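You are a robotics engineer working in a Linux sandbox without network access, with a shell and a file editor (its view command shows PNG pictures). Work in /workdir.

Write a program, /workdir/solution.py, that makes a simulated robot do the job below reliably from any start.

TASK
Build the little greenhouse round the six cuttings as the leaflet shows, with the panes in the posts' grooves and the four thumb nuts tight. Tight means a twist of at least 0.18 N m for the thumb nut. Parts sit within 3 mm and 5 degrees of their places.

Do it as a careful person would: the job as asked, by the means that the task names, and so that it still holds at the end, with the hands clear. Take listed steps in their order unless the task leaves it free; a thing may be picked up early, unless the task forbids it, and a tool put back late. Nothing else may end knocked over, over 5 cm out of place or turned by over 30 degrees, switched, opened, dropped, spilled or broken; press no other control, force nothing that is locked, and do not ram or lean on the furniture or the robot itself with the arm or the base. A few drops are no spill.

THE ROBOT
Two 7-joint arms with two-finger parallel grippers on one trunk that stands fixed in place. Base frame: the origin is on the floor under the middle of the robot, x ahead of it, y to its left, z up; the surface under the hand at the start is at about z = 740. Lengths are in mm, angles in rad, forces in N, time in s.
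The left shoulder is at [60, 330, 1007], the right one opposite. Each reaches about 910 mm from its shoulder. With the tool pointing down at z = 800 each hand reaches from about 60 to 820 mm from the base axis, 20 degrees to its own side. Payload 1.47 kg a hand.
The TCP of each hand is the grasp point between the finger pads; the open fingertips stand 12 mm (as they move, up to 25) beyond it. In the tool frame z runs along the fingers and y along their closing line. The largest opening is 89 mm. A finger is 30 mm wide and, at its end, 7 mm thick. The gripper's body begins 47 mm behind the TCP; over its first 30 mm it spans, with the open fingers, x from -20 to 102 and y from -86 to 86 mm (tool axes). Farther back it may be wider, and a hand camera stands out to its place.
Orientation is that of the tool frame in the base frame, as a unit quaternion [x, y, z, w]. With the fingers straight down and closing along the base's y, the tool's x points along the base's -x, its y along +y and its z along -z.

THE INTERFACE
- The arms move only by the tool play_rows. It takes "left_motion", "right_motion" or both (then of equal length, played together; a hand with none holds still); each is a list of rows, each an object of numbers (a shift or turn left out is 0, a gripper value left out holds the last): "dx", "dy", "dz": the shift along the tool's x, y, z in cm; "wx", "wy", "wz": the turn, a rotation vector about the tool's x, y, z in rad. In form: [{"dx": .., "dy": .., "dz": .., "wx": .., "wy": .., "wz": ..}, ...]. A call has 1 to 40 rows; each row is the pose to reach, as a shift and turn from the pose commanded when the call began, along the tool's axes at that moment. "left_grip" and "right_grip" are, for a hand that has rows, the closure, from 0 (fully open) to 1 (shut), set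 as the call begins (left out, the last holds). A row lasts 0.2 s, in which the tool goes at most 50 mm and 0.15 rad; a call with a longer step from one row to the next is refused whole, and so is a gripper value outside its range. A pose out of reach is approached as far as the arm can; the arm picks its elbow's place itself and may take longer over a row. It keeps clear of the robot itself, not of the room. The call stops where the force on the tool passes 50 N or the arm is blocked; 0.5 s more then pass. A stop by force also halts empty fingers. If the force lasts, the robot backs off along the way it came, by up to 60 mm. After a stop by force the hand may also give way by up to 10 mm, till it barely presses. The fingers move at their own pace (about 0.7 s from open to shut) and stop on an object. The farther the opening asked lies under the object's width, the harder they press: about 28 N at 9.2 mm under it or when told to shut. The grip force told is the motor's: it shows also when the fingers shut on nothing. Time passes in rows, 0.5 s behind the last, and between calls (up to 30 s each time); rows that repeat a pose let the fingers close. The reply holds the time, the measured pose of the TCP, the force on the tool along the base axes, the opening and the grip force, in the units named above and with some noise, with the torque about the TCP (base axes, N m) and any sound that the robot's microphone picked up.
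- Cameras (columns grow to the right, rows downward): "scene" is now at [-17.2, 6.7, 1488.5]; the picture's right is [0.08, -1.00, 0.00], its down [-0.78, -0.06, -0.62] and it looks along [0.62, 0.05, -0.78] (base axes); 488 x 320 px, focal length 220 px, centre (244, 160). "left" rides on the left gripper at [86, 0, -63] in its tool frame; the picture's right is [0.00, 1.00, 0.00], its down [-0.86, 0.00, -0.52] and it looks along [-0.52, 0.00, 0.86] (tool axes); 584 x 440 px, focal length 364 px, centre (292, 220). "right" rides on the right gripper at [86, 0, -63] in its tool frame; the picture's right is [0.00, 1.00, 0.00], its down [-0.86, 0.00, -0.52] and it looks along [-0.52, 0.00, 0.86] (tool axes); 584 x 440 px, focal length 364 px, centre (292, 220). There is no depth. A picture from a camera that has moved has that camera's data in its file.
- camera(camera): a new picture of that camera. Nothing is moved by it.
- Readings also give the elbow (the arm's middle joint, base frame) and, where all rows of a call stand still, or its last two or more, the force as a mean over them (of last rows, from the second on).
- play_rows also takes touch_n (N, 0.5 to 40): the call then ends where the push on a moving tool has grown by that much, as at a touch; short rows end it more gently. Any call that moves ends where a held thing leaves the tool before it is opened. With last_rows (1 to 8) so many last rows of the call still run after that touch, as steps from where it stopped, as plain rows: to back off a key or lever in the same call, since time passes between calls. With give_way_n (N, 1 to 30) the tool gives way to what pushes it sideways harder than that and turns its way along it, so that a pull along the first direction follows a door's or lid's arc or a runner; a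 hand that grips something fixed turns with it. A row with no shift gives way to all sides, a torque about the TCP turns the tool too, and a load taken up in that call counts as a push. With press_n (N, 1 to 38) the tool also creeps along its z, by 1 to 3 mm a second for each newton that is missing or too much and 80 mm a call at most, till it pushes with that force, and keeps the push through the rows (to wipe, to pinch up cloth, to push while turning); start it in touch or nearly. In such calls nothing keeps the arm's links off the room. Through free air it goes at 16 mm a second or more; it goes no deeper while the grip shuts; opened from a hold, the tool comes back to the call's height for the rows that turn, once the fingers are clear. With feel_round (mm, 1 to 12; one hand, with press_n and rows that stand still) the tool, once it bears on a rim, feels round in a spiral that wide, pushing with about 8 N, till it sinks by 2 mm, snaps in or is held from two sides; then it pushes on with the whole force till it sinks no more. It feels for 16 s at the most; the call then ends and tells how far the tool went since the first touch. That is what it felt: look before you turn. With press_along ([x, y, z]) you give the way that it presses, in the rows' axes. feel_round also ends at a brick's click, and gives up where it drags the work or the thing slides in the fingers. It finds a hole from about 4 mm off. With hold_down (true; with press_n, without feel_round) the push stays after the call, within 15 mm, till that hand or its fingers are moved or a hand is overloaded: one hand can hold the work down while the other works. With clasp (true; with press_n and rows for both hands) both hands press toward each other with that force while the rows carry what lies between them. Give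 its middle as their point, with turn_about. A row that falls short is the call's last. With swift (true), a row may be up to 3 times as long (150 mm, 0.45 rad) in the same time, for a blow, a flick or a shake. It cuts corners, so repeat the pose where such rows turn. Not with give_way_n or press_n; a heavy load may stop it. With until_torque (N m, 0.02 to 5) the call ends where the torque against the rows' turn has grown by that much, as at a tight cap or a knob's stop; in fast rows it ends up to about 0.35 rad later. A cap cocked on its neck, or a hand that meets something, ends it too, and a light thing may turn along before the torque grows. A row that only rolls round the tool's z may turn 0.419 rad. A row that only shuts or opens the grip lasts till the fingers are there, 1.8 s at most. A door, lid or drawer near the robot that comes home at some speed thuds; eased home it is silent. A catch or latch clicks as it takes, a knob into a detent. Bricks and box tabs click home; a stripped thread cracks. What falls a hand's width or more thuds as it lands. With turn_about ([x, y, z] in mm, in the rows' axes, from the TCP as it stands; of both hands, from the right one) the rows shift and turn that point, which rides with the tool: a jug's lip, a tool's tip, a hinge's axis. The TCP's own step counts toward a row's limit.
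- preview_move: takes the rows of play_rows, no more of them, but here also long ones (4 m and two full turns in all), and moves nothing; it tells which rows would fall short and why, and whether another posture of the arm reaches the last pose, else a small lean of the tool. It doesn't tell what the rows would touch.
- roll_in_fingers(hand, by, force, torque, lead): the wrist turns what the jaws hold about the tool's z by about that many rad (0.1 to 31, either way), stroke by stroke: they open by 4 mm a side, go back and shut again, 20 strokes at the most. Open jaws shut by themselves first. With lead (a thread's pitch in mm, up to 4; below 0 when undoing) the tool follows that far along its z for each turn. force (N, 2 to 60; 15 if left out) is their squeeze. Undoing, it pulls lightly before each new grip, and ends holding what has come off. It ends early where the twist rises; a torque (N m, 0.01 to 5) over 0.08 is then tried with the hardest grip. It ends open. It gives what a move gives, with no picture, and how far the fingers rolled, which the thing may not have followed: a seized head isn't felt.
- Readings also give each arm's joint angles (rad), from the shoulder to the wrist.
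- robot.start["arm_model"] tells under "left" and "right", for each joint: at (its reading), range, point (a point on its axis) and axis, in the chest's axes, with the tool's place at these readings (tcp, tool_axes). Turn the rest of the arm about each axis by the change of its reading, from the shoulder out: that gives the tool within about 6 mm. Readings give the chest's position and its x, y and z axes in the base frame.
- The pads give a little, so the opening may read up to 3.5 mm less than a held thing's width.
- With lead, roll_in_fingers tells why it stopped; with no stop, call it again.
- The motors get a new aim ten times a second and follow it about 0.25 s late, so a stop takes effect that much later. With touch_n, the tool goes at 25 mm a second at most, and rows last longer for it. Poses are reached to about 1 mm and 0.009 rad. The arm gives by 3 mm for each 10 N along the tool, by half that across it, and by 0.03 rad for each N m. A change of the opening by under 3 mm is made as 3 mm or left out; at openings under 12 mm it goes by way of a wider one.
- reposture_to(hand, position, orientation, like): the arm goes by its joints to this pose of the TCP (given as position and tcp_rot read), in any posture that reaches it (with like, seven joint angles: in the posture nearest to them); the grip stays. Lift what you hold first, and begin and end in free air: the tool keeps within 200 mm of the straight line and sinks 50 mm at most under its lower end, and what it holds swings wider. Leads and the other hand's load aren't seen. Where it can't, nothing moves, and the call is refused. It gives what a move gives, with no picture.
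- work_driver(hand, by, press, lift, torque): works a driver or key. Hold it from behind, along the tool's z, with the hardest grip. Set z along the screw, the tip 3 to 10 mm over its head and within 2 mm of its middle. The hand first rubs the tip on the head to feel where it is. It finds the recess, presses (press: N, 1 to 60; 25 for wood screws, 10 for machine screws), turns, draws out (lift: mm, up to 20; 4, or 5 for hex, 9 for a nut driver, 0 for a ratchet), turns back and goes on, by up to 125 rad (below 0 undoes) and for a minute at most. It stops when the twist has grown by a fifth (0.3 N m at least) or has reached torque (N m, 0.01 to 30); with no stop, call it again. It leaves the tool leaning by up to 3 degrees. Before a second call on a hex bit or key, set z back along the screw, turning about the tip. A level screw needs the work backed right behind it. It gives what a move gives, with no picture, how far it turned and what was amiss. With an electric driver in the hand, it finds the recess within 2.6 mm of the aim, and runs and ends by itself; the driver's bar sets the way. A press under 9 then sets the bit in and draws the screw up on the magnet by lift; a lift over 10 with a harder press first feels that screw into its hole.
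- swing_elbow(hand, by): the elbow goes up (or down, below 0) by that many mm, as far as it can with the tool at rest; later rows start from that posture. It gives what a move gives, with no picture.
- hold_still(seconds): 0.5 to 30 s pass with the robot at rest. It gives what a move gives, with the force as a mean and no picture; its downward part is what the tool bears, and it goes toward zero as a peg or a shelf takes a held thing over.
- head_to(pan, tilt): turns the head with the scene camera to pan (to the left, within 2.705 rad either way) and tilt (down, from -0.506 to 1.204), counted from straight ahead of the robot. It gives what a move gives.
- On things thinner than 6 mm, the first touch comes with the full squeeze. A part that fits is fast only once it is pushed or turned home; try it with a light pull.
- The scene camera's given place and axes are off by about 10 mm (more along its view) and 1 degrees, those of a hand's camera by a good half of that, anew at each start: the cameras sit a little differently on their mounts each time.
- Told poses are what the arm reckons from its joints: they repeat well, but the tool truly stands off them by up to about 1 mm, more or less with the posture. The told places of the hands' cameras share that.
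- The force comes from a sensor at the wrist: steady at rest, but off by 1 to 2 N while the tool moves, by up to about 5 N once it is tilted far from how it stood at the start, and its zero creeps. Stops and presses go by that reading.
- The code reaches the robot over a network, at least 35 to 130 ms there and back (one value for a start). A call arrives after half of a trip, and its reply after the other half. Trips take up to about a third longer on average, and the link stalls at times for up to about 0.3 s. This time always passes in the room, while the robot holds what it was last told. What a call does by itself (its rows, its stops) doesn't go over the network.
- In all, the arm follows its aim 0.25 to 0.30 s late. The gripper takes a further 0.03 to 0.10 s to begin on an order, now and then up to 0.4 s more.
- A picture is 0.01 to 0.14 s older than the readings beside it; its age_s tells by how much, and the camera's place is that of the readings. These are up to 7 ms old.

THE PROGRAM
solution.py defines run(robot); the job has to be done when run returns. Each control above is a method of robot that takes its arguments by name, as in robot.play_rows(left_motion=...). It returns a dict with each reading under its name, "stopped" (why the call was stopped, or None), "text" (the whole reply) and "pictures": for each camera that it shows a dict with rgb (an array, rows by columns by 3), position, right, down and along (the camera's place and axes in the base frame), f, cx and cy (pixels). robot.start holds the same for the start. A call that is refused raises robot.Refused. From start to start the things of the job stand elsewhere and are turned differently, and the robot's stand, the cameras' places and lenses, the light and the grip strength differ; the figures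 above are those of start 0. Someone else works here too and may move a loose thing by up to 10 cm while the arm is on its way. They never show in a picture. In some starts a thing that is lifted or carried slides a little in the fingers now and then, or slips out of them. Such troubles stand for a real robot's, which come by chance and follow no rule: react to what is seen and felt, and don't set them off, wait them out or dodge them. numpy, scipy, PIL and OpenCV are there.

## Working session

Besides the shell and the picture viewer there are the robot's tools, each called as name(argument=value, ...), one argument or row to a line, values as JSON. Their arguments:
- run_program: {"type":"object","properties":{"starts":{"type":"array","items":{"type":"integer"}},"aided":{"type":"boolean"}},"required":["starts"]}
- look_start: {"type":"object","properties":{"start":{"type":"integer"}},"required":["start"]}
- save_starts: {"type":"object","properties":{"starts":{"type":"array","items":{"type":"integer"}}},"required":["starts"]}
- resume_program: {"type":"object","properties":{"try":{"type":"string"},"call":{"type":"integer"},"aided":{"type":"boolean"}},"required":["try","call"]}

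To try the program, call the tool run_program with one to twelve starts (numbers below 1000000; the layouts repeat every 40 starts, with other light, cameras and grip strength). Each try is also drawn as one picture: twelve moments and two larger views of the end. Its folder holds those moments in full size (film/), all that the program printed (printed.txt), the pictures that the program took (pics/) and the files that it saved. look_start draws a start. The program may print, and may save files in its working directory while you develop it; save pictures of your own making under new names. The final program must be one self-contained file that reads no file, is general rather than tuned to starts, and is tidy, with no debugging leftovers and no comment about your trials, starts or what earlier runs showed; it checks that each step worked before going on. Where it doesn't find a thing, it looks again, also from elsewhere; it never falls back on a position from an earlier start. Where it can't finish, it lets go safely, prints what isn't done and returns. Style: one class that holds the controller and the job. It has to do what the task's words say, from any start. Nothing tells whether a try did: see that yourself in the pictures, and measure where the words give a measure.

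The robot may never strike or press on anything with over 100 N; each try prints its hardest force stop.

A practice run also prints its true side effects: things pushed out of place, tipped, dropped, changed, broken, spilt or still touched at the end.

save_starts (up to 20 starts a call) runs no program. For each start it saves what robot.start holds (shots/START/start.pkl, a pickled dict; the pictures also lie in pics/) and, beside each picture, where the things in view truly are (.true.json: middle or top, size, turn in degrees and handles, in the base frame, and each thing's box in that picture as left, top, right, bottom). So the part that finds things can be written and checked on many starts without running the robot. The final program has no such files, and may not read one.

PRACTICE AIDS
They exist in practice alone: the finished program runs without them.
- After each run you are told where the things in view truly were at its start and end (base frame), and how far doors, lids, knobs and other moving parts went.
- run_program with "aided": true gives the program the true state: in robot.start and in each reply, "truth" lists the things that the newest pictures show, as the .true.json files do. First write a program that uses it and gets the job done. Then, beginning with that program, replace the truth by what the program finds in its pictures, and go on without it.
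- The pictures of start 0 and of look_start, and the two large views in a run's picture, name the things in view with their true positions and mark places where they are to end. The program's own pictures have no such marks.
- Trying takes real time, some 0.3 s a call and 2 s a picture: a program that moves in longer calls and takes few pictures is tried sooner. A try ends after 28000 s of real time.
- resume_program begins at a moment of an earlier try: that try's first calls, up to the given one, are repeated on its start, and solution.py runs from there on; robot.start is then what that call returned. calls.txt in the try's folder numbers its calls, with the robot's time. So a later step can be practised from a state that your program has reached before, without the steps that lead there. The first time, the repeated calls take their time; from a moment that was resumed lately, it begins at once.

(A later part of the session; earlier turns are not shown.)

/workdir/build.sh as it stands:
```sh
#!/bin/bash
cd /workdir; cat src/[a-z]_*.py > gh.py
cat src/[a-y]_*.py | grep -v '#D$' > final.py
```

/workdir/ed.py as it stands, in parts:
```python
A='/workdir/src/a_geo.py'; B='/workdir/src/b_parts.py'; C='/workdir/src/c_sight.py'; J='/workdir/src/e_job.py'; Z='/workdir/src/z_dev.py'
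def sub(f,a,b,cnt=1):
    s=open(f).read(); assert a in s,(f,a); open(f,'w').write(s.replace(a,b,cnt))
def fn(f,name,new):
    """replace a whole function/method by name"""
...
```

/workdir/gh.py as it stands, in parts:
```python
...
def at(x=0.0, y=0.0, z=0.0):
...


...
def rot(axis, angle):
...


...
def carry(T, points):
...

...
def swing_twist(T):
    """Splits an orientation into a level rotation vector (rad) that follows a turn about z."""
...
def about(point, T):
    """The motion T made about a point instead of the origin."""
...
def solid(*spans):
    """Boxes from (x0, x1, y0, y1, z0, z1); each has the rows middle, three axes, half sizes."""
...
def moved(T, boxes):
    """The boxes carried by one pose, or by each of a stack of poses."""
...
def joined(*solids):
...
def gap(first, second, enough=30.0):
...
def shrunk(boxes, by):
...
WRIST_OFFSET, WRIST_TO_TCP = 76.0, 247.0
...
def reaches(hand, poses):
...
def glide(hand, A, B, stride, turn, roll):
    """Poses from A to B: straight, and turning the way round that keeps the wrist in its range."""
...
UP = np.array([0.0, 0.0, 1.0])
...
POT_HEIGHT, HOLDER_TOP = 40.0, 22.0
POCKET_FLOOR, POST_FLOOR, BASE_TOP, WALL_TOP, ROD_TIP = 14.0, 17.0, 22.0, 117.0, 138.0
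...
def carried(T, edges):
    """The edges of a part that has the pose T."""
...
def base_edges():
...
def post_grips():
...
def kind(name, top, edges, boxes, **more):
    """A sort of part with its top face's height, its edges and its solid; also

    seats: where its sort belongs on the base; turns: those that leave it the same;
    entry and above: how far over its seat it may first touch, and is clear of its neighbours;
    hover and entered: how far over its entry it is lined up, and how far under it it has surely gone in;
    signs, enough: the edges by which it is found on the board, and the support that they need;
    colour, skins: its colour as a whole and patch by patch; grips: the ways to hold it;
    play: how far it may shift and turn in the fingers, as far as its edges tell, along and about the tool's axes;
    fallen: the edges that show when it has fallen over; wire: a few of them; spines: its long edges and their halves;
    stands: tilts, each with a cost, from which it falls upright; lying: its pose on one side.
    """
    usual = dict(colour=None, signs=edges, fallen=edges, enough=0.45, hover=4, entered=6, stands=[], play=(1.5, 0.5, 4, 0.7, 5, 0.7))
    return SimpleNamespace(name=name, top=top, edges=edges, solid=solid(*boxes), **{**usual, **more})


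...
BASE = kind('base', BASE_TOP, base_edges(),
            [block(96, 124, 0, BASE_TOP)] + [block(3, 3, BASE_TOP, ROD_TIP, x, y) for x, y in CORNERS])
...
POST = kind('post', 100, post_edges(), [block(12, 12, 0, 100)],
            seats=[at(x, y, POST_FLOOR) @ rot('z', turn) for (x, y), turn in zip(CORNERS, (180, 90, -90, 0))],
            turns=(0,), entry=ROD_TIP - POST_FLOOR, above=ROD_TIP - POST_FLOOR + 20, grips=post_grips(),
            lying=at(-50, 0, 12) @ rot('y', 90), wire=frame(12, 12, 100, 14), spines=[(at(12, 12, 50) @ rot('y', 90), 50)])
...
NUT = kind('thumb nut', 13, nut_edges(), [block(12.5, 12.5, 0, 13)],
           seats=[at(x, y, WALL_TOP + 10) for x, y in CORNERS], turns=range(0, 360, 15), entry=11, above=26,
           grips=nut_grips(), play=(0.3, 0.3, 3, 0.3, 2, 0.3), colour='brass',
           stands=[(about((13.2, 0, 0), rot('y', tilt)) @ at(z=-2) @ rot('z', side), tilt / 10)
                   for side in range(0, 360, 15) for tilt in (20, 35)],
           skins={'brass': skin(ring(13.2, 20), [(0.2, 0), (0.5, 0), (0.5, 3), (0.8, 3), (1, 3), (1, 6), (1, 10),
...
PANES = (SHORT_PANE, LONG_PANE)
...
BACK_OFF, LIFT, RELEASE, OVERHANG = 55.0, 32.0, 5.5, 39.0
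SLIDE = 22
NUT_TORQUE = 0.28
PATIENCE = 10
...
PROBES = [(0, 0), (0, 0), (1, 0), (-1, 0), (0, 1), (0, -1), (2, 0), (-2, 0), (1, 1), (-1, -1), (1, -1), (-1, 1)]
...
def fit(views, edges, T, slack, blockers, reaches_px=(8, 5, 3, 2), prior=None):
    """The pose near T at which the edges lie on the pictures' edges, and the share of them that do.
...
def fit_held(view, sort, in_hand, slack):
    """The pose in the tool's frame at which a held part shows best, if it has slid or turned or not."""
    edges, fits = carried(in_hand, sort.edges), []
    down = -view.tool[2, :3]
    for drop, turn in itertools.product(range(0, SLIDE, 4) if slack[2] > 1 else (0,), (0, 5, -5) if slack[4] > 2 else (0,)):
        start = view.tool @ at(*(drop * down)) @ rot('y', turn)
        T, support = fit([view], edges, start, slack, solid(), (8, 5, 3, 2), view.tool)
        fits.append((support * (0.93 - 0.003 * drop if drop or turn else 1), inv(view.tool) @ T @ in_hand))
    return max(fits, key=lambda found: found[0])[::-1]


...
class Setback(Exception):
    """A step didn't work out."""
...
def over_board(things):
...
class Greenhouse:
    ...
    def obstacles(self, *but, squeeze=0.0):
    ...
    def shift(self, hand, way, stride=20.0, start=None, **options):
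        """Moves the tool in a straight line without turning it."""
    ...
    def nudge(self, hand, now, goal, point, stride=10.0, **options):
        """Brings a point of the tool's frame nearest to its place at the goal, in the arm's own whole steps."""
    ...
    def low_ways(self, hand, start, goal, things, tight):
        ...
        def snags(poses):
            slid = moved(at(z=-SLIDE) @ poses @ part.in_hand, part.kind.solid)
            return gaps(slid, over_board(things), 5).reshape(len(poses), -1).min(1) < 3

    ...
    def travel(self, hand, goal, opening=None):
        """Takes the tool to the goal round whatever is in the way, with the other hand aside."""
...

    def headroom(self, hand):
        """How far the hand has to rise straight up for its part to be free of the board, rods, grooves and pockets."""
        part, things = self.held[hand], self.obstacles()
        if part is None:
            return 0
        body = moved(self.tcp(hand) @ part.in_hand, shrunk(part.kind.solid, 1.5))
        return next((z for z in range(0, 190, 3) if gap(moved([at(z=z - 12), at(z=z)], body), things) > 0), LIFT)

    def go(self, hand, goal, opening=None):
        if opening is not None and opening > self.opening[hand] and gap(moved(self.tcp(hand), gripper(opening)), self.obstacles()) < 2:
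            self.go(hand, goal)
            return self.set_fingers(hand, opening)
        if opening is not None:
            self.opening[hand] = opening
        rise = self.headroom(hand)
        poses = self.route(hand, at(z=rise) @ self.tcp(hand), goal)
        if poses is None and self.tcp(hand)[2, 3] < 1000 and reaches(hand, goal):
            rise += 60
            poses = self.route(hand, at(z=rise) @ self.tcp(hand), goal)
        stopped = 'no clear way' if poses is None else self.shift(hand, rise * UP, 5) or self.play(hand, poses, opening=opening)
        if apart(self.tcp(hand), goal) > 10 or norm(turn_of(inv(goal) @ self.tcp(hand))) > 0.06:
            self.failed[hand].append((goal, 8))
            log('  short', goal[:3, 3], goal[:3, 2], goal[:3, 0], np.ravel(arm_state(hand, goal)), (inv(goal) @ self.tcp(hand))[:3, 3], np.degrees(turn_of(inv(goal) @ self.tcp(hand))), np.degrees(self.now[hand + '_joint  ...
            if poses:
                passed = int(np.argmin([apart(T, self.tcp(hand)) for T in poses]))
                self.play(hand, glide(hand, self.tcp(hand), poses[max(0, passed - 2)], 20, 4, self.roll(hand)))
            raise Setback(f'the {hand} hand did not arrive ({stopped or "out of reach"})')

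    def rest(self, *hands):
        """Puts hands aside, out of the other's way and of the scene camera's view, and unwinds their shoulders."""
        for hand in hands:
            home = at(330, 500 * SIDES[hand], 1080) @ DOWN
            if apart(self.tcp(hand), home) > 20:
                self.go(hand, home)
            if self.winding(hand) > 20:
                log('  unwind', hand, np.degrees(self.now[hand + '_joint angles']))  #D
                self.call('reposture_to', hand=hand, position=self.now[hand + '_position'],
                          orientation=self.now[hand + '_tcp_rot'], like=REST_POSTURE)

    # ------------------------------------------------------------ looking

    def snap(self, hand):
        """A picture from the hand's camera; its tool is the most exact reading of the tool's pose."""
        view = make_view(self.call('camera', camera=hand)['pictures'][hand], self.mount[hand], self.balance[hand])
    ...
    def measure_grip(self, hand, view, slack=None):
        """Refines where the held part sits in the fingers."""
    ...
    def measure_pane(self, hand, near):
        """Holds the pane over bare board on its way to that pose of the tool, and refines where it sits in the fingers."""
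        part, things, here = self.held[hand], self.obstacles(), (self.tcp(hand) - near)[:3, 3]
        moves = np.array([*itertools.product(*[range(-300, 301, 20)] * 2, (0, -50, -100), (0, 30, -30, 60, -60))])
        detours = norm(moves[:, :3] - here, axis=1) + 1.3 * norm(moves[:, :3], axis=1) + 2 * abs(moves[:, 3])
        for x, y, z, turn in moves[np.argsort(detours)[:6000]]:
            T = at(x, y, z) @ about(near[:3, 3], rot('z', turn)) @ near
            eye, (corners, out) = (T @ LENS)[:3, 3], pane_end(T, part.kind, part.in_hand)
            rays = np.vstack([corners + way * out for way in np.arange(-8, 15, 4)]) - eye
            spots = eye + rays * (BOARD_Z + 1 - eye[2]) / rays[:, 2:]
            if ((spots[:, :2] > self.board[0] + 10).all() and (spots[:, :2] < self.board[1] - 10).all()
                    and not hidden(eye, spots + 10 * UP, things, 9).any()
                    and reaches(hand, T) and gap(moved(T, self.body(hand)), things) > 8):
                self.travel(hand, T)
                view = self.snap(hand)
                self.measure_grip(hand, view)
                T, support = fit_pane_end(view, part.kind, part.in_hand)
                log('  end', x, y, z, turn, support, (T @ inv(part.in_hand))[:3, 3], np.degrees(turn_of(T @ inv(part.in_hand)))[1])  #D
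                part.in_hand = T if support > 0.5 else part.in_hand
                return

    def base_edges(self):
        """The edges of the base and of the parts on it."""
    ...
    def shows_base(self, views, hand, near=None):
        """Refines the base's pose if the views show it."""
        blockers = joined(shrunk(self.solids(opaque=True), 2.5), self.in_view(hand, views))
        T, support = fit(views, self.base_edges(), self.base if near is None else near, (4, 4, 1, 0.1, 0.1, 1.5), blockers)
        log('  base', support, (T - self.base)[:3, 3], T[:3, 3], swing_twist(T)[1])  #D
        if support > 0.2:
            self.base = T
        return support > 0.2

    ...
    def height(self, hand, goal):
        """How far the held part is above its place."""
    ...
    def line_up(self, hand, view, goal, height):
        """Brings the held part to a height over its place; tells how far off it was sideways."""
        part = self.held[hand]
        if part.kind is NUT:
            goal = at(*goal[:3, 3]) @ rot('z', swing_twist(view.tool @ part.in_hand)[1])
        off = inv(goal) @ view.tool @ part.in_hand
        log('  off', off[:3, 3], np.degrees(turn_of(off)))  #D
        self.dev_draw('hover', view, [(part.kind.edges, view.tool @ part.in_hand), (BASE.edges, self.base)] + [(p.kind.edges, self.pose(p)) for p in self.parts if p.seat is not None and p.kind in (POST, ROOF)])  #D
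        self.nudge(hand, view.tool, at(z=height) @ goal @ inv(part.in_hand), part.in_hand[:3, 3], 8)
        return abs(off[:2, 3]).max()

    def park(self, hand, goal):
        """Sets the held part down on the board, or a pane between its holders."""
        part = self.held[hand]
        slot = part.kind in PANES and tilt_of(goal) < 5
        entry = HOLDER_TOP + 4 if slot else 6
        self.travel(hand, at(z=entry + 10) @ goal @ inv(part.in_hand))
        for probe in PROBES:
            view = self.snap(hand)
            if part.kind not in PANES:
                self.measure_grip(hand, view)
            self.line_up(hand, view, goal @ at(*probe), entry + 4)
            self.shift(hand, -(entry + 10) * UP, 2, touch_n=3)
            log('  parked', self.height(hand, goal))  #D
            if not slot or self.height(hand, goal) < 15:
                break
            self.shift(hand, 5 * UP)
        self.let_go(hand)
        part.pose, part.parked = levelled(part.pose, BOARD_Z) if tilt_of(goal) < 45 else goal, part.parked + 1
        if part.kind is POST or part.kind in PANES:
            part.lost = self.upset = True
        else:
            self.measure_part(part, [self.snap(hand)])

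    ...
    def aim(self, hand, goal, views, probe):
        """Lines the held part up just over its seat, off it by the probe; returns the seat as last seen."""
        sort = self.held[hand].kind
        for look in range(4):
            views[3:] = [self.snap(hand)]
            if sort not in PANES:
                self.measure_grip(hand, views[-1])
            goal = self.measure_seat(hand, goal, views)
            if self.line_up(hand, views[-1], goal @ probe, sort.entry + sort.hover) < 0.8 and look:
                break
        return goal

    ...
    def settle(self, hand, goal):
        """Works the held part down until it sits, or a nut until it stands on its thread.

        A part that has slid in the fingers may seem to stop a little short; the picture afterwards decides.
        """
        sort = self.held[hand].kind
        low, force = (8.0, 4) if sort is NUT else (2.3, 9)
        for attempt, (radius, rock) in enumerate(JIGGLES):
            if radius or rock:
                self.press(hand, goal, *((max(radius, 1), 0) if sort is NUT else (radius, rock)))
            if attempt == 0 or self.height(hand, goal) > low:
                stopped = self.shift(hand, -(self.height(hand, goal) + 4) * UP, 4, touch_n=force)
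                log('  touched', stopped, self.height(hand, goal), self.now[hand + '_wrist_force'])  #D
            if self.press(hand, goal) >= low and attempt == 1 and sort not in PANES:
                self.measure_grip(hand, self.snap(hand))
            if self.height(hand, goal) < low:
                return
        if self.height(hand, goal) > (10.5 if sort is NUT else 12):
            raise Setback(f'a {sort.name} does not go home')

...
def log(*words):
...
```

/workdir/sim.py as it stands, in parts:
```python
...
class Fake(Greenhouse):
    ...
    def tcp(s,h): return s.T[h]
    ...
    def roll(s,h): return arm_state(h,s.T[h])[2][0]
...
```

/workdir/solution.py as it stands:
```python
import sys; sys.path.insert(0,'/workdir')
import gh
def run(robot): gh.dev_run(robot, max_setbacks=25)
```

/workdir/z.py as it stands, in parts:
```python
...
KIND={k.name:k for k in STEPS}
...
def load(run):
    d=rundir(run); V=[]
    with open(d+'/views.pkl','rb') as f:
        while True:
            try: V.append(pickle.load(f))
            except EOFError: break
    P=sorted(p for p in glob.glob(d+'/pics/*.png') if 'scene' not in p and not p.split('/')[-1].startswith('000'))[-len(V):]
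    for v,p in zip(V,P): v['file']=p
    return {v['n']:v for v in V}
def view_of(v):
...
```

```bash
cd /workdir; python3 - <<'E'
from ed import *
sub(B,"SLIDE = 22\n","")
sub(B,"""    play: how far it may shift and turn in the fingers, as far as its edges tell, along and about the tool's axes;
""","""    play: how far it may shift and turn in the fingers, as far as its edges tell, along and about the tool's axes;
    slide: how far it may slide down between the fingers and still be held;
""")
sub(B,"""    usual = dict(colour=None, signs=edges, fallen=edges, enough=0.45, hover=4, entered=6, stands=[], play=(1.5, 0.5, 4, 0.7, 5, 0.7))
""","""    usual = dict(colour=None, signs=edges, fallen=edges, enough=0.45, hover=4, entered=6, stands=[],
                 play=(1.5, 0.5, 4, 0.7, 5, 0.7), slide=21)
""")
sub(B,"turns=(0,), entry=ROD_TIP - POST_FLOOR, above=ROD_TIP - POST_FLOOR + 20, grips=post_grips(),","turns=(0,), entry=ROD_TIP - POST_FLOOR, above=ROD_TIP - POST_FLOOR + 30, grips=post_grips(), slide=30,")
sub(C,"range(0, SLIDE, 4)","range(0, sort.slide, 4)")
sub(J,"at(z=-SLIDE) @ poses","at(z=-part.kind.slide) @ poses")
fn(J,'headroom','''    def headroom(self, hand):
        """How far the hand has to rise straight up for its part to be free of the board, rods, grooves and pockets."""
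        part, things = self.held[hand], self.obstacles()
        if part is None:
            return 0
        body = moved(self.tcp(hand) @ part.in_hand, shrunk(part.kind.solid, 1.5))
        for z in range(0, 200, 3):
            if (gap(moved([at(z=z - 12), at(z=z)], body), things) > 0
                    and gap(moved(at(z=z - part.kind.slide), body), over_board(things)) > 0):
                return z
        return LIFT
''')
sub(J,"""                self.play(hand, glide(hand, self.tcp(hand), poses[max(0, passed - 2)], 20, 4, self.roll(hand)))
            raise Setback(f'the {hand} hand did not arrive ({stopped or "out of reach"})')
""","""                self.play(hand, glide(hand, self.tcp(hand), poses[max(0, passed - 2)], 20, 4, self.roll(hand)))
                if not stopped:
                    self.get_free(hand)
            raise Setback(f'the {hand} hand did not arrive ({stopped or "out of reach"})')

    def get_free(self, hand):
        \"\"\"Brings a wrist that is hemmed in by the trunk or the other shoulder forward, as far as there is room.\"\"\"
        start, body, things = self.tcp(hand), self.body(hand), self.obstacles()
        if carry(start, -WRIST_TO_TCP * UP)[0] > 280:
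            return
        for turn, x, z in itertools.product((20, 10, 0), (30, 0), (20, 0, 40)):
            goal = at(x, 0, z) @ about(start[:3, 3], rot('y', turn)) @ start
            poses = glide(hand, start, goal, 10, 3, self.roll(hand))
            if reaches(hand, goal) and gap(moved(poses, body), things) > min(2, gap(moved(start, body), things) - 0.5):
                log('  get free', turn, x, z)  #D
                self.play(hand, poses)
                return
""")
sub(J,"""        self.nudge(hand, view.tool, at(z=height) @ goal @ inv(part.in_hand), part.in_hand[:3, 3], 8)
        return abs(off[:2, 3]).max()
""","""        guard = {'touch_n': 5} if part.kind in PANES else {}
        touched = self.nudge(hand, view.tool, at(z=height) @ goal @ inv(part.in_hand), part.in_hand[:3, 3], 8, **guard)
        return None if touched else abs(off[:2, 3]).max()
""")
sub(J,"""tells how far off it was sideways.\"\"\"""","""tells how far off it was sideways, or None if it touched.\"\"\"""")
sub(J,"""            if self.line_up(hand, views[-1], goal @ probe, sort.entry + sort.hover) < 0.8 and look:
                break
""","""            off = self.line_up(hand, views[-1], goal @ probe, sort.entry + sort.hover)
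            if off is None:
                raise Setback(f'a {sort.name} has shifted in the fingers')
            if off < 0.8 and look:
                break
""")
sub(J,"""        self.travel(hand, at(z=entry + 10) @ goal @ inv(part.in_hand))
        for probe in PROBES:
            view = self.snap(hand)
            if part.kind not in PANES:
                self.measure_grip(hand, view)
            self.line_up(hand, view, goal @ at(*probe), entry + 4)
            self.shift(hand, -(entry + 10) * UP, 2, touch_n=3)
            log('  parked', self.height(hand, goal))  #D
            if not slot or self.height(hand, goal) < 15:
                break
            self.shift(hand, 5 * UP)
""","""        hover = part.kind.slide if slot else 4
        self.travel(hand, at(z=entry + hover + 6) @ goal @ inv(part.in_hand))
        for probe in PROBES:
            view = self.snap(hand)
            if part.kind not in PANES:
                self.measure_grip(hand, view)
            self.line_up(hand, view, goal @ at(*probe), entry + hover)
            self.shift(hand, -(entry + hover + 6) * UP, 2, touch_n=3)
            log('  parked', self.height(hand, goal))  #D
            if not slot or self.height(hand, goal) < HOLDER_TOP - 2.5:
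                break
            self.shift(hand, 5 * UP)
""")
sub(J,"entry = HOLDER_TOP + 4 if slot else 6","entry = HOLDER_TOP if slot else 6")
sub(J,"(10.5 if sort is NUT else 12)","(10.5 if sort is NUT else sort.slide + 2 if sort in PANES else 12)")
sub(J,"part.in_hand = T if support > 0.5 else","part.in_hand = T if support > 0.3 else")
sub(J,"""        T, support = fit(views, self.base_edges(), self.base if near is None else near, (4, 4, 1, 0.1, 0.1, 1.5), blockers)
""","""        T, support = max((fit(views, self.base_edges(), self.base if near is None else near, (4, 4, 1, 0.1, 0.1, 1.5),
                              blockers, (*wide, 8, 5, 3, 2)) for wide in ((), (18, 12))), key=lambda found: found[1])
""")
E
grep -n SLIDE src/*; ./build.sh; cat > t26.py <<'E'
from z import *
V=load('50:308')
for n in (379,383,425):
    v=V[n]; w=view_of(v)
    edges=np.vstack([BASE.edges]+[carried(inv(v['base'])@T,KIND[k].edges)[::3] for k,T,s in v['parts'] if s])
    bl=joined(*[shrunk(moved(T,KIND[k].solid),2.5) for k,T,s in v['parts'] if s], moved(w.tool@v['held'][1],POST.solid)) if v['held'] else solid()
    for wide in ((),(12,),(18,12)):
        T,s=fit([w],edges,v['base'],(4,4,1,.1,.1,1.5),bl,(*wide,8,5,3,2)); print(n,wide,round(s,2),T[:3,3].round(1),round(swing_twist(T)[1],2))
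E
python3 t26.py; cat sim.py | head -60
```

```text
379 () 0.01 [569.2  64.8 749.7] -1.26
379 (12,) 0.02 [569.3  68.6 749.7] -0.92
379 (18, 12) 0.01 [569.6  70.5 749.7] -0.95
383 () 0.07 [567.5  65.4 749.7] 0.33
383 (12,) 0.08 [567.3  65.6 749.5] 0.56
383 (18, 12) 0.08 [567.5  65.7 749.6] 0.59
import sys,time,gh
from gh import *
from lay import things
class Fake(Greenhouse):
    def __init__(s,n):
        s.T={h:at(330,500*SIDES[h],1080)@DOWN for h in SIDES}
        super().__init__(SimpleNamespace(start={})); s.out=[]
        T=things(n); X0,Y0=max([t['centre'][:2] for t in T if 'post' in t['name']],key=lambda c:c[1]); xb,yb=X0+135,Y0-405
        s.base=s.base_home=at(xb,yb,749); low=np.array([xb-204,yb-450.]); high=np.array([xb+300,yb+450.]); s.board=low,high
        beside = [(low[0], high[0], y, y + way * 400, TABLE_Z, TABLE_Z + height) for way, rim in ((-1, low[1]), (1, high[1])) for y, height in ((rim + 95 * way, 68), (rim + 120 * way, 110))]
        s.fixtures=joined(furniture(low,high),moved(at(xb+152,yb,749)@rot('y',20),solid((-2,150,-212,212,-20,235))))
        for t in T:
            k=[k for k in STEPS if k.name in t['name']]
            if not k: continue
            k=k[0]; y=t['yaw']; r=(y+45)%90-45
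            R=rot('z',y-90*(k is ROOF))
            if t['tilt']: R=rot('y',-t['tilt']) if k is NUT else rot('z',r)@rot('x',t['tilt']) if t['tilt']>45 else rot('x',t['tilt'])@rot('z',r)
            P=at(*t['centre'])@R@at(z=-t['size'][2]/2)
            if not t['tilt']: P[2,3]=749
            s.parts.append(SimpleNamespace(kind=k,pose=P,seat=None,lost=False,parked=0,in_hand=None,width=None))
            if k in PANES: s.holders.append(P); s.fixtures=joined(s.fixtures,moved(P,solid(*[block(8,10,0,22,q*k.solid[0,4,0]*2/3) for q in (1,-1)])))
        while len(s.loose(NUT))<4:
            P=at(xb+s.random.uniform(-190,100),yb+s.random.uniform(-440,440),749) if len(s.loose(NUT))<3 else at(xb+s.random.uniform(-20,100),yb-s.random.uniform(150,190),749)
            if gap(moved(at(z=3)@P,NUT.solid),s.obstacles())>2.9 and gap(moved(P,NUT.solid),joined(s.solids(),moved(s.base,BASE.solid)))>12: s.parts.append(SimpleNamespace(kind=NUT,pose=P,seat=None,lost=False,parked=0,in_hand=None,width=None))
        s.out.append('%d (%d,%d)'%(n,xb,yb))
    def tcp(s,h): return s.T[h]
    def winding(s,h): return 0
    def roll(s,h): return arm_state(h,s.T[h])[2][0]
    def play(s,h,poses,start=None,opening=None,**k):
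        if opening: s.opening[h]=opening
        poses=list(poses)
        if poses: s.T[h]=poses[-1]
    def dev_setback(s,t): raise RuntimeError(t)
    def next_move(s,a,b):
        if len(s.out)>22: raise Setback('loop')
        return super().next_move(a,b)
    def carry_out(s,m):
        h,p,w,g=m.hand,m.part,m.way,m.goal
        s.travel(h,p.pose@w.tool@at(z=-BACK_OFF),s.opening_for(p,w)); sk=np.degrees(norm(turn_of(w.in_hand@w.tool)))
        s.T[h]=p.pose@w.tool; s.held[h],p.in_hand,p.width=p,w.in_hand,w.width
        s.travel(h,at(z=g.above if g.seat is not None else 16)@g.pose@inv(w.in_hand)); s.held[h]=None; p.seat=g.seat; p.pose=g.pose if g.seat is not None or tilt_of(g.pose)>45 else levelled(g.pose,BOARD_Z); p.parked+=g.seat is None
        s.T[h]=g.pose@inv(w.in_hand)@at(z=-BACK_OFF); s.opening[h]=w.width+RELEASE
        if g.seat is None or m.cost>6 or abs(w.lean)>15 or sk>1 or p.kind in PANES+(ROOF,):
            s.out.append('%s%s%s%d%s:%.0f'%({'cutting':'c','post':'p','short pane':'S','long pane':'L','roof':'R','thumb nut':'n'}[p.kind.name],('_' if tilt_of(g.pose)>45 else '*%d'%tilt_of(g.pose)) if g.seat is None else '',h[0],w.lean,'~%d'%round(sk) if sk>1 else '',m.cost))
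    def slide_base(s,goal,grips,ease=0):
        h,w=s.pinch_for(goal,grips); s.out.append('drag%d'%apart(goal,s.base)); 
        if gap(moved([at(z=3)@goal,at(z=3,x=(goal-s.base)[0,3]/2)@s.base],BASE.solid),s.solids(*[p for p in s.parts if p.seat is not None]))<3: s.out.append('HIT!')
        s.base=goal
import os
if not os.environ.get('V'): gh.log=gh.print=lambda *a:None
def main():
  for n in (map(int,sys.argv[1:]) if sys.argv[1:] else range(40)):
    j=Fake(n); t=time.time()
    try:
        for st in j.stages()[1:-1]: st()
    except (Setback,RuntimeError) as e: j.out.append('FAIL '+str(e))
    print(' '.join(j.out),'%.0fs'%(time.time()-t),flush=True)
if __name__=='__main__': main()Traceback (most recent call last):
  File "/workdir/t26.py", line 4, in <module>
    v=V[n]; w=view_of(v)
      ~^^^
KeyError: 425
```

```bash
cd /workdir; ls runs/050_start308/pics/*.png | wc -l; ls runs/050_start308/pics | grep -c scene.png; ls runs/050_start308/pics/*.png | sed 's/.*\///' | tr '\n' ' ' | cut -c1-2600; python3 -c "
from z import *
V=load('50:308'); print(len(V)); print([(n,v['hand'][0]) for n,v in V.items()][:20]); print(open(list(V.values())[5]['file'][:-3]+'json').read())"
```

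```text
304
2
000_left.png 000_right.png 000_scene.png 011_scene.png 013_left.png 016_left.png 018_left.png 021_left.png 023_left.png 026_left.png 028_left.png 030_left.png 033_left.png 035_left.png 039_right.png 042_right.png 044_right.png 047_right.png 049_right.png 055_right.png 057_right.png 059_right.png 062_right.png 064_right.png 068_right.png 070_right.png 073_right.png 075_right.png 078_right.png 083_left.png 086_left.png 088_left.png 090_left.png 093_left.png 097_left.png 1002_right.png 1004_right.png 1006_right.png 100_left.png 1011_right.png 1020_right.png 1022_right.png 1025_right.png 1028_right.png 1031_right.png 1034_right.png 1039_right.png 103_left.png 1043_left.png 1045_left.png 1048_left.png 1051_left.png 1054_left.png 1056_left.png 1058_left.png 1068_left.png 1070_left.png 1075_left.png 1079_left.png 107_left.png 1081_left.png 1087_left.png 1091_left.png 110_left.png 118_left.png 120_left.png 123_left.png 126_left.png 129_left.png 131_left.png 139_left.png 142_left.png 145_left.png 148_left.png 152_left.png 154_left.png 160_left.png 165_right.png 168_right.png 170_right.png 175_right.png 178_right.png 185_right.png 189_right.png 192_left.png 194_left.png 198_right.png 200_right.png 202_right.png 204_right.png 207_right.png 211_right.png 215_right.png 218_right.png 221_right.png 223_right.png 225_right.png 232_right.png 234_right.png 238_right.png 241_right.png 244_right.png 249_right.png 253_left.png 255_left.png 258_right.png 260_right.png 262_right.png 264_right.png 267_right.png 270_right.png 272_right.png 274_right.png 276_right.png 278_right.png 284_left.png 287_left.png 290_left.png 294_left.png 300_left.png 347_left.png 351_left.png 354_left.png 357_left.png 359_left.png 366_left.png 371_right.png 373_right.png 376_right.png 379_right.png 382_right.png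 387_right.png 392_left.png 395_left.png 398_left.png 402_left.png 404_left.png 411_left.png 413_left.png 416_left.png 419_left.png 422_left.png 424_left.png 426_left.png 428_left.png 431_left.png 433_left.png 438_left.png 440_left.png 443_left.png 445_left.png 449_left.png 451_left.png 455_left.png 457_left.png 461_left.png 463_left.png 467_left.png 469_left.png 473_left.png 476_left.png 480_left.png 482_left.png 486_left.png 488_left.png 492_left.png 494_left.png 496_left.png 502_left.png 508_left.png 511_left.png 514_left.png 516_left.png 518_left.png 520_left.png 522_left.png 524_left.png 527_left.png 529_left.png 532_left.png 535_left.png 542_left.png 547_left.png 549_left.png 552_left.png 555_left.png 558_left.png 561_left.png 563_left.png 570_left.png 575_left.png 577_left.png 580_left.p
300
[(10, 'l'), (12, 'l'), (14, 'l'), (16, 'l'), (18, 'l'), (20, 'l'), (22, 'l'), (24, 'l'), (26, 'l'), (28, 'l'), (31, 'r'), (33, 'r'), (35, 'r'), (37, 'r'), (39, 'r'), (43, 'r'), (45, 'r'), (47, 'r'), (49, 'r'), (51, 'r')]
{"position": [455.9, 105.0, 1171.6], "right": [-0.4934, -0.8698, -0.0015], "down": [-0.8698, 0.4934, -0.0015], "along": [0.002, 0.0006, -1.0], "f": 364.4, "cx": 292.0, "cy": 220.0, "age_s": 0.016}
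```

```bash
cd /workdir; python3 - <<'E'
from ed import *
sub('z.py',"if 'scene' not in p and not p.split('/')[-1].startswith('000'))[-len(V):]","if 'scene' not in p and not p.split('/')[-1].startswith('000'))\n    P=sorted(P,key=lambda p:int(p.split('/')[-1].split('_')[0]))[-len(V):]")
E
sed -i 's/(379,383,425)/(379,383,427)/' t26.py; python3 t26.py; python3 t25.py | grep "045:252\|046:262\|046:263\|050:283\|050:308\|050:277"
```

```text
379 () 0.28 [570.1  62.8 751.2] -2.13
379 (12,) 0.32 [571.4  62.8 751.7] -2.56
379 (18, 12) 0.7 [570.5  58.9 749.9] -3.59
383 () 0.3 [570.6  62.8 751.4] -2.2
383 (12,) 0.33 [571.7  62.5 751.6] -2.76
383 (18, 12) 0.71 [570.6  59.  749.9] -3.58
427 () 0.28 [570.5  62.9 751.3] -2.27
427 (12,) 0.34 [571.4  62.  751.4] -2.91
427 (18, 12) 0.7 [570.4  58.9 749.9] -3.59
045:252 464 s [81 81 81 75 62 59 58 53 55 53] 3.77
045:252 562 s [91 91 87 82 68 67 64 62 58 58] -0.65
045:252 693 l [69 67 64 47 48 50 45 45 40 40] 0.92
046:262 979 s [88 90 90 72 70 70 69 69 66 67] 1.34
046:262 1068 s [68 64 59 32 28 23 23 23 23 23] -0.91
046:262 1107 l [78 77 61 58 58 54 55 52 52 52] -0.34
046:262 1195 l [80 77 67 61 56 51 50 47 46 42] -0.76
046:263 2120 s [71 68 48 44 26 39 34 37 36 40] 1.70
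046:263 2187 l [25 30 22 30 25 30 24 29 24 25] 1.70
046:263 2260 l [57 47 49 45 48 46 45 45 44 42] -1.57
050:277 473 s [73 67 59 48 50 47 44 30 27 32] -1.19
050:277 515 s [53 52 50 44 45 43 40 39 37 34] 0.31
050:277 552 l [57 52 53 40 42 32 29 24 29 43] -2.64
050:277 591 l [18 14 16 12 17 17 17 16  3  8] 36.46
050:277 727 l [63 61 50 42 40 40 37 33 33 31] -0.36
050:283 416 s [84 83 83 67 62 59 61 61 63 63] -1.62
050:283 460 s [52 56 54 51 39 40 38 37 35 36] 2.85
050:283 633 l [64 64 63 53 48 46 47 48 48 48] -0.68
050:283 696 l [76 69 56 51 52 55 53 51 43 42] -0.68
050:308 569 s [85 85 66 56 47 46 43 42 38 45] -0.83
050:308 609 s [83 79 56 45 38 30 26 22 17 13] -1.39
050:308 648 l [26 32 28 38 42 59 62 64 61 61] 17.30
050:308 779 l [67 64 49 50 38 35 39 38 39 49] -1.81
050:308 822 l [59 49 39 41 35 27 25 27 26 50] -0.42
```

```bash
cd /workdir; ./build.sh; cp final.py solution.py; python3 -c "import solution"
```

```text
(no output)
```

run_program(
  starts=[330,354,327],
)

```text
start 330: the program ran to its end; ended at 1826 s after 705 calls; force stops 0; side effects: none; picture: runs/051_start330/film.png
truly, at the start (base frame, mm): cocoon cutting middle [464.0, -227.0, 791.0], turned -131.0 degrees; cocoon cutting middle [545.0, -483.0, 791.0], turned -114.0 degrees; cocoon cutting middle [429.0, -423.0, 791.0], turned 63.0 degrees; cocoon cutting middle [576.0, -217.0, 791.0], turned 65.0 degrees; cocoon cutting middle [548.0, -338.0, 791.0], turned 134.0 degrees; cocoon cutting middle [621.0, -468.0, 791.0], turned 174.0 degrees; corner post middle [480.0, 370.0, 799.0], turned 0.0 degrees; corner post middle [480.0, 308.0, 799.0], turned -180.0 degrees; corner post middle [480.0, 246.0, 799.0], turned -90.0 degrees; corner post middle [480.0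, 184.0, 799.0], turned 90.0 degrees; long pane middle [735.0, -335.0, 796.0], turned -90.0 degrees; long pane middle [690.0, -335.0, 796.0], turned -90.0 degrees; short pane middle [645.0, -335.0, 796.0], turned -90.0 degrees; short pane middle [600.0, -335.0, 796.0], turned -90.0 degrees; greenhouse roof middle [725.0, 305.0, 765.0], turned 178.0 degrees; thumb nut middle [413.0, 162.0, 755.0], turned -103.0 degrees
truly, at the end (base frame, mm): cocoon cutting middle [584.0, -35.0, 805.0], turned -90.0 degrees; cocoon cutting middle [647.0, -92.0, 805.0], turned 0.0 degrees; cocoon cutting middle [582.0, 24.0, 805.0], turned 180.0 degrees; cocoon cutting middle [645.0, 24.0, 805.0], turned -180.0 degrees; cocoon cutting middle [584.0, -93.0, 805.0], turned -90.0 degrees; corner post middle [540.0, 68.0, 816.0], turned -90.0 degrees; corner post middle [540.0, -138.0, 816.0], turned 0.0 degrees; long pane middle [690.0, -34.0, 818.0], turned -90.0 degrees; long pane middle [540.0, -34.0, 818.0], turned 90.0 degrees; short pane middle [614.0, 69.0, 818.0], turned 1.0 degrees; greenhouse roof middle [615.0, -35.0, 882.0], turned -90.0 degrees; thumb nut middle [539.0, 68.0, 882.0], turned -157.0 degrees; thumb nut middle [690.0, -137.0, 882.0], turned -122.0 degrees; thumb nut middle [689.0, 69.0, 882.0], turned -148.0 degrees; thumb nut middle [540.0, -138.0, 882.0], turned 156.0 degrees; tube end middle [577.0, -619.0, 755.0], turned 37.0 degrees
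The greenhouse is built and its four nuts are tight.

start 354: the program ran to its end; ended at 3673 s after 1869 calls; force stops 0; side effects: gh nut2 on the floor; picture: runs/051_start354/film.png
truly, at the start (base frame, mm): cocoon cutting middle [659.0, -322.0, 791.0], turned 87.0 degrees; cocoon cutting middle [459.0, 43.0, 791.0], turned -145.0 degrees; cocoon cutting middle [462.0, -327.0, 791.0], turned 131.0 degrees; cocoon cutting middle [595.0, -71.0, 791.0], turned 114.0 degrees; cocoon cutting middle [514.0, -125.0, 791.0], turned 96.0 degrees; cocoon cutting middle [541.0, -217.0, 791.0], turned 123.0 degrees; corner post middle [480.0, 520.0, 799.0], turned 0.0 degrees; corner post middle [480.0, 458.0, 799.0], turned -180.0 degrees; corner post middle [480.0, 396.0, 799.0], turned -90.0 degrees; corner post middle [480.0, 334.0, 799.0], turned 90.0 degrees; long pane middle [735.0, -185.0, 796.0], turned -90.0 degrees; long pane middle [690.0, -185.0, 796.0], turned -90.0 degrees; short pane middle [645.0, -185.0, 796.0], turned -90.0 degrees; short pane middle [600.0, -185.0, 796.0], turned -90.0 degrees; greenhouse roof middle [645.0, 415.0, 765.0], turned -90.0 degrees; thumb nut middle [484.0, 226.0, 755.0], turned -81.0 degrees
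truly, at the end (base frame, mm): cocoon cutting middle [618.0, 174.0, 805.0], turned 179.0 degrees; cocoon cutting middle [557.0, 118.0, 805.0], turned 180.0 degrees; cocoon cutting middle [555.0, 175.0, 805.0], turned 180.0 degrees; cocoon cutting middle [555.0, 58.0, 805.0], turned 90.0 degrees; cocoon cutting middle [618.0, 116.0, 805.0], turned 180.0 degrees; cocoon cutting middle [617.0, 59.0, 805.0], turned 180.0 degrees; corner post middle [512.0, 14.0, 816.0], turned -1.0 degrees; corner post middle [663.0, 220.0, 816.0], turned 180.0 degrees; corner post middle [513.0, 220.0, 816.0], turned -92.0 degrees; corner post middle [661.0, 13.0, 816.0], turned 87.0 degrees; long pane middle [662.0, 118.0, 818.0], turned -90.0 degrees; long pane middle [512.0, 118.0, 818.0], turned -90.0 degrees; short pane middle [587.0, 14.0, 818.0], turned 0.0 degrees; greenhouse roof middle [587.0, 116.0, 882.0], turned 90.0 degrees; thumb nut middle [663.0, 219.0, 882.0], turned 26.0 degrees; thumb nut middle [661.0, 13.0, 882.0], turned 152.0 degrees
Setback: a cutting is not where it was
Setback: a cutting slipped out
Setback: a cutting slipped out
Setback: a short pane slipped out
Setback: the left hand did not arrive (out of reach)
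Setback: a thumb nut slipped out
Setback: a thumb nut was not found
Setback: a thumb nut was not found
Setback: a thumb nut was not found
Setback: a thumb nut was not found
Setback: a thumb nut was not found
Setback: a thumb nut was not found
Setback: a thumb nut was not found
Setback: a thumb nut was not found
Setback: a thumb nut was not found
Setback: a thumb nut was not found
Stopped: a thumb nut was not found
Not done: 1 x thumb nut

start 327: the program ran to its end; ended at 1906 s after 842 calls; force stops 0; side effects: none; picture: runs/051_start327/film.png
truly, at the start (base frame, mm): cocoon cutting middle [481.0, -87.0, 791.0], turned 55.0 degrees; cocoon cutting middle [507.0, 18.0, 791.0], turned 117.0 degrees; cocoon cutting middle [679.0, -410.0, 786.0], turned 44.0 degrees; cocoon cutting middle [567.0, -131.0, 791.0], turned -3.0 degrees; cocoon cutting middle [852.0, -289.0, 791.0], turned 134.0 degrees; cocoon cutting middle [558.0, -347.0, 791.0], turned -76.0 degrees; corner post middle [530.0, 470.0, 799.0], turned 0.0 degrees; corner post middle [530.0, 408.0, 799.0], turned -180.0 degrees; corner post middle [530.0, 346.0, 799.0], turned -90.0 degrees; corner post middle [530.0, 284.0, 799.0], turned 90.0 degrees; long pane middle [785.0, -235.0, 796.0], turned -90.0 degrees; long pane middle [740.0, -235.0, 796.0], turned -90.0 degrees; short pane middle [695.0, -235.0, 796.0], turned -90.0 degrees; short pane middle [650.0, -235.0, 796.0], turned -90.0 degrees; greenhouse roof middle [702.0, 470.0, 765.0], turned 32.0 degrees; thumb nut middle [707.0, -104.0, 755.0], turned 120.0 degrees
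truly, at the end (base frame, mm): cocoon cutting middle [632.0, 7.0, 805.0], turned -91.0 degrees; cocoon cutting middle [569.0, 65.0, 805.0], turned 179.0 degrees; cocoon cutting middle [632.0, 122.0, 805.0], turned 0.0 degrees; cocoon cutting middle [630.0, 66.0, 805.0], turned 0.0 degrees; cocoon cutting middle [570.0, 7.0, 805.0], turned 90.0 degrees; cocoon cutting middle [568.0, 125.0, 805.0], turned 0.0 degrees; corner post middle [524.0, -36.0, 816.0], turned 0.0 degrees; corner post middle [676.0, 168.0, 816.0], turned 180.0 degrees; corner post middle [526.0, 169.0, 816.0], turned -91.0 degrees; corner post middle [674.0, -38.0, 816.0], turned 90.0 degrees; long pane middle [676.0, 65.0, 818.0], turned -90.0 degrees; long pane middle [526.0, 66.0, 818.0], turned -91.0 degrees; short pane middle [601.0, 168.0, 818.0], turned -1.0 degrees; short pane middle [599.0, -38.0, 818.0], turned 179.0 degrees; greenhouse roof middle [600.0, 67.0, 882.0], turned 89.0 degrees; thumb nut middle [674.0, -38.0, 882.0], turned 130.0 degrees
Setback: a cutting was not gripped
Setback: a cutting was not gripped
Setback: a thumb nut slipped out
Setback: a thumb nut is not where it was
Setback: a thumb nut does not go home
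Setback: there is no place to set a thumb nut down
Setback: there is no place to set a thumb nut down
Setback: there is no place to set a thumb nut down
Setback: there is no place to set a thumb nut down
Setback: there is no place to set a thumb nut down
Setback: there is no place to set a thumb nut down
Setback: there is no place to set a thumb nut down
Setback: there is no place to set a thumb nut down
Setback: there is no place to set a thumb nut down
Setback: there is no place to set a thumb nut down
Stopped: there is no place to set a thumb nut down
Not done: 1 x thumb nut
```

View /workdir/runs/051_start354/film.png

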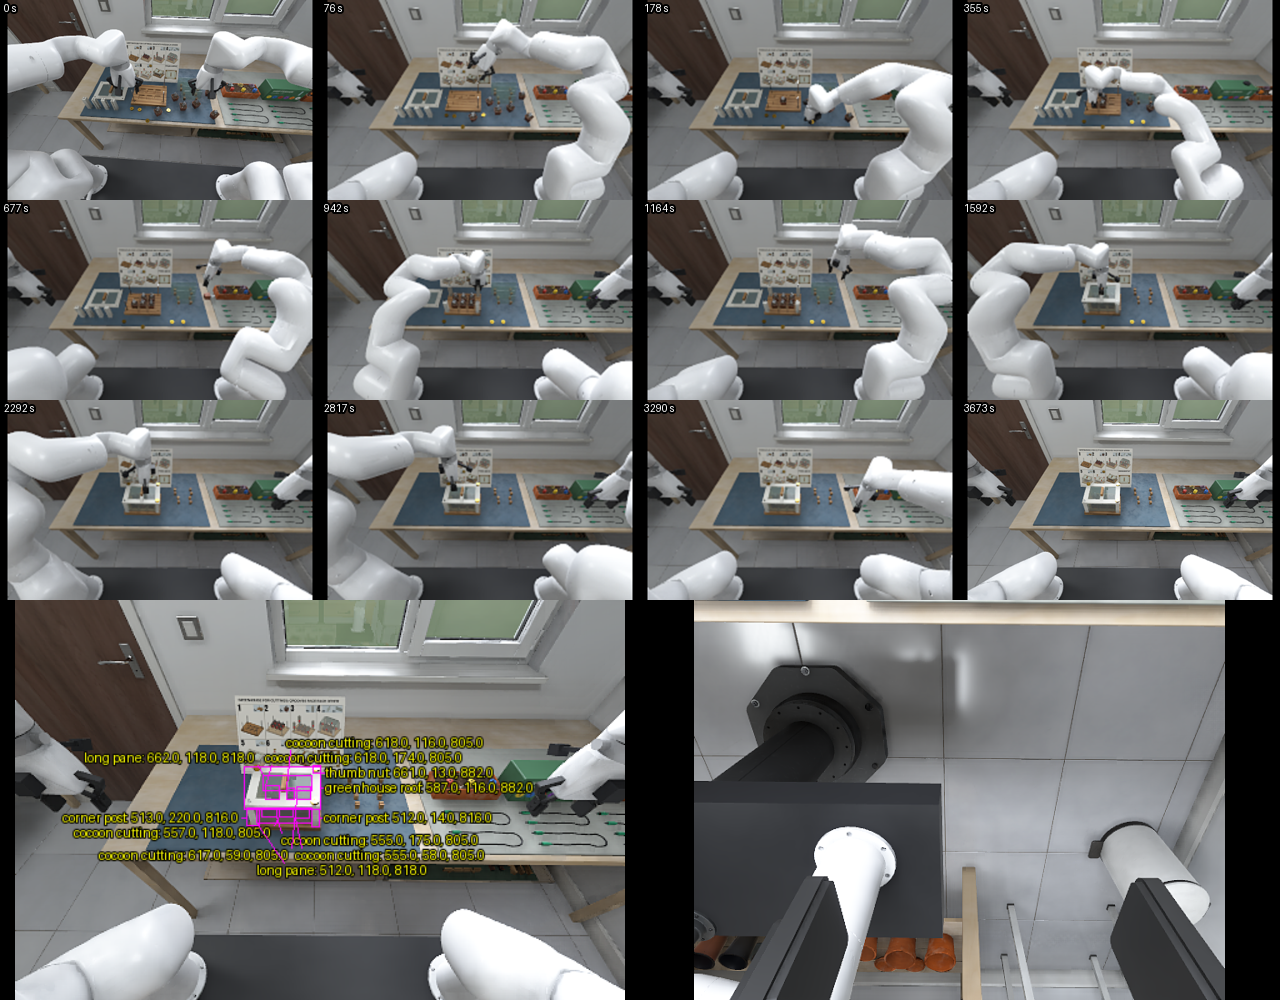

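View /workdir/runs/051_start327/film.png

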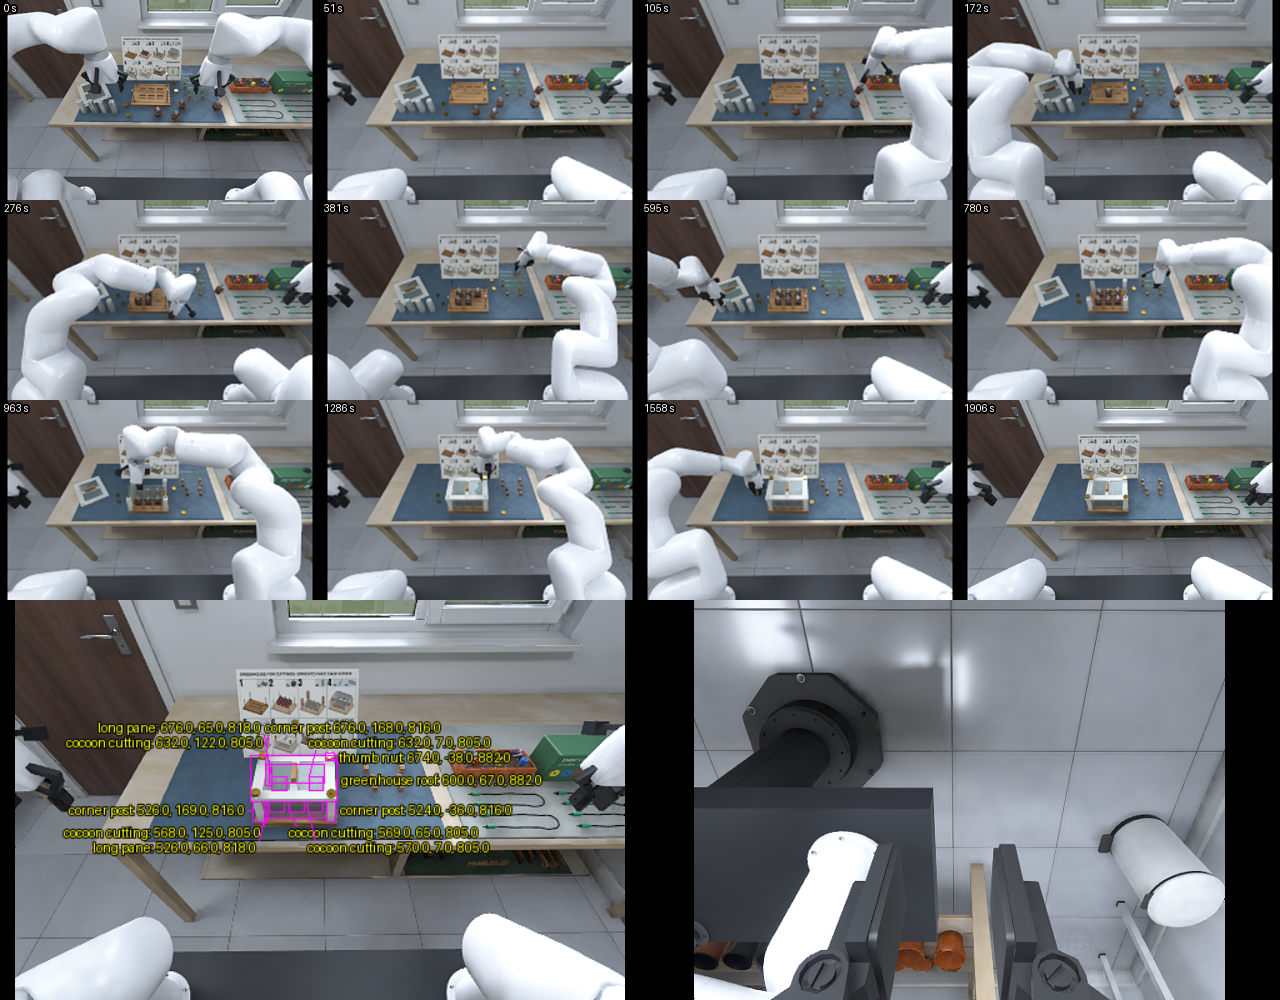

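```bash
cd /workdir; tail -62 runs/051_start327/calls.txt | awk '{printf "%s %s %s; ", $1,$2,$4}'; echo; ls runs/051_start327/pics/*.png | sed 's/.*\///' | sort -n | tail -30 | tr '\n' ' '; grep -n roll_in runs/051_start354/calls.txt | awk '{printf "%s %s; ", $1,$2}'; cat runs/051_start354/printed.txt | head -8
```

```text
781 1791.8 play_rows; 782 1791.8 camera; 783 1797.2 play_rows; 784 1801.5 play_rows; 785 1801.5 camera; 786 1802.5 play_rows; 787 1805.4 play_rows; 788 1805.5 camera; 789 1806.5 play_rows; 790 1807.7 play_rows; 791 1807.8 camera; 792 1809.9 play_rows; 793 1815.3 play_rows; 794 1815.4 camera; 795 1816.7 play_rows; 796 1818.9 play_rows; 797 1820.1 play_rows; 798 1821.8 play_rows; 799 1821.8 camera; 800 1826.3 play_rows; 801 1826.4 camera; 802 1830.0 play_rows; 803 1830.1 camera; 804 1831.2 play_rows; 805 1834.0 play_rows; 806 1834.0 camera; 807 1835.3 play_rows; 808 1836.5 play_rows; 809 1836.6 camera; 810 1838.8 play_rows; 811 1844.7 play_rows; 812 1844.7 camera; 813 1845.8 play_rows; 814 1849.6 play_rows; 815 1849.7 camera; 816 1851.0 play_rows; 817 1851.1 camera; 818 1852.5 play_rows; 819 1854.3 play_rows; 820 1855.4 play_rows; 821 1857.2 play_rows; 822 1857.3 camera; 823 1862.3 play_rows; 824 1863.4 play_rows; 825 1865.3 play_rows; 826 1870.3 play_rows; 827 1871.3 play_rows; 828 1873.2 play_rows; 829 1878.2 play_rows; 830 1879.2 play_rows; 831 1881.1 play_rows; 832 1886.1 play_rows; 833 1887.2 play_rows; 834 1889.0 play_rows; 835 1894.0 play_rows; 836 1895.1 play_rows; 837 1896.9 play_rows; 838 1898.6 play_rows; 839 1899.8 play_rows; 840 1901.4 play_rows; 841 1904.9 play_rows; 842 1906.4 reposture_to; 
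787_left.png 789_left.png 792_left.png 795_left.png 799_left.png 802_left.png 804_left.png 814_left.png 817_right.png 820_right.png 825_left.png 827_left.png 831_right.png 833_right.png 835_right.png 837_right.png 843_right.png 846_right.png 849_right.png 852_right.png 855_right.png 860_right.png 862_right.png 864_right.png 867_right.png 870_right.png 873_right.png 876_right.png 878_right.png 883_right.png 939:939 1695.1; 940:940 1755.5; 941:941 1800.6; 970:970 1910.3; 971:971 1972.0; 972:972 2016.8; 996:996 2115.5; 997:997 2175.9; 998:998 2208.1; Setback: a cutting is not where it was
Setback: a cutting slipped out
Setback: a cutting slipped out
Setback: a short pane slipped out
Setback: the left hand did not arrive (out of reach)
Setback: a thumb nut slipped out
Setback: a thumb nut was not found
Setback: a thumb nut was not found
```

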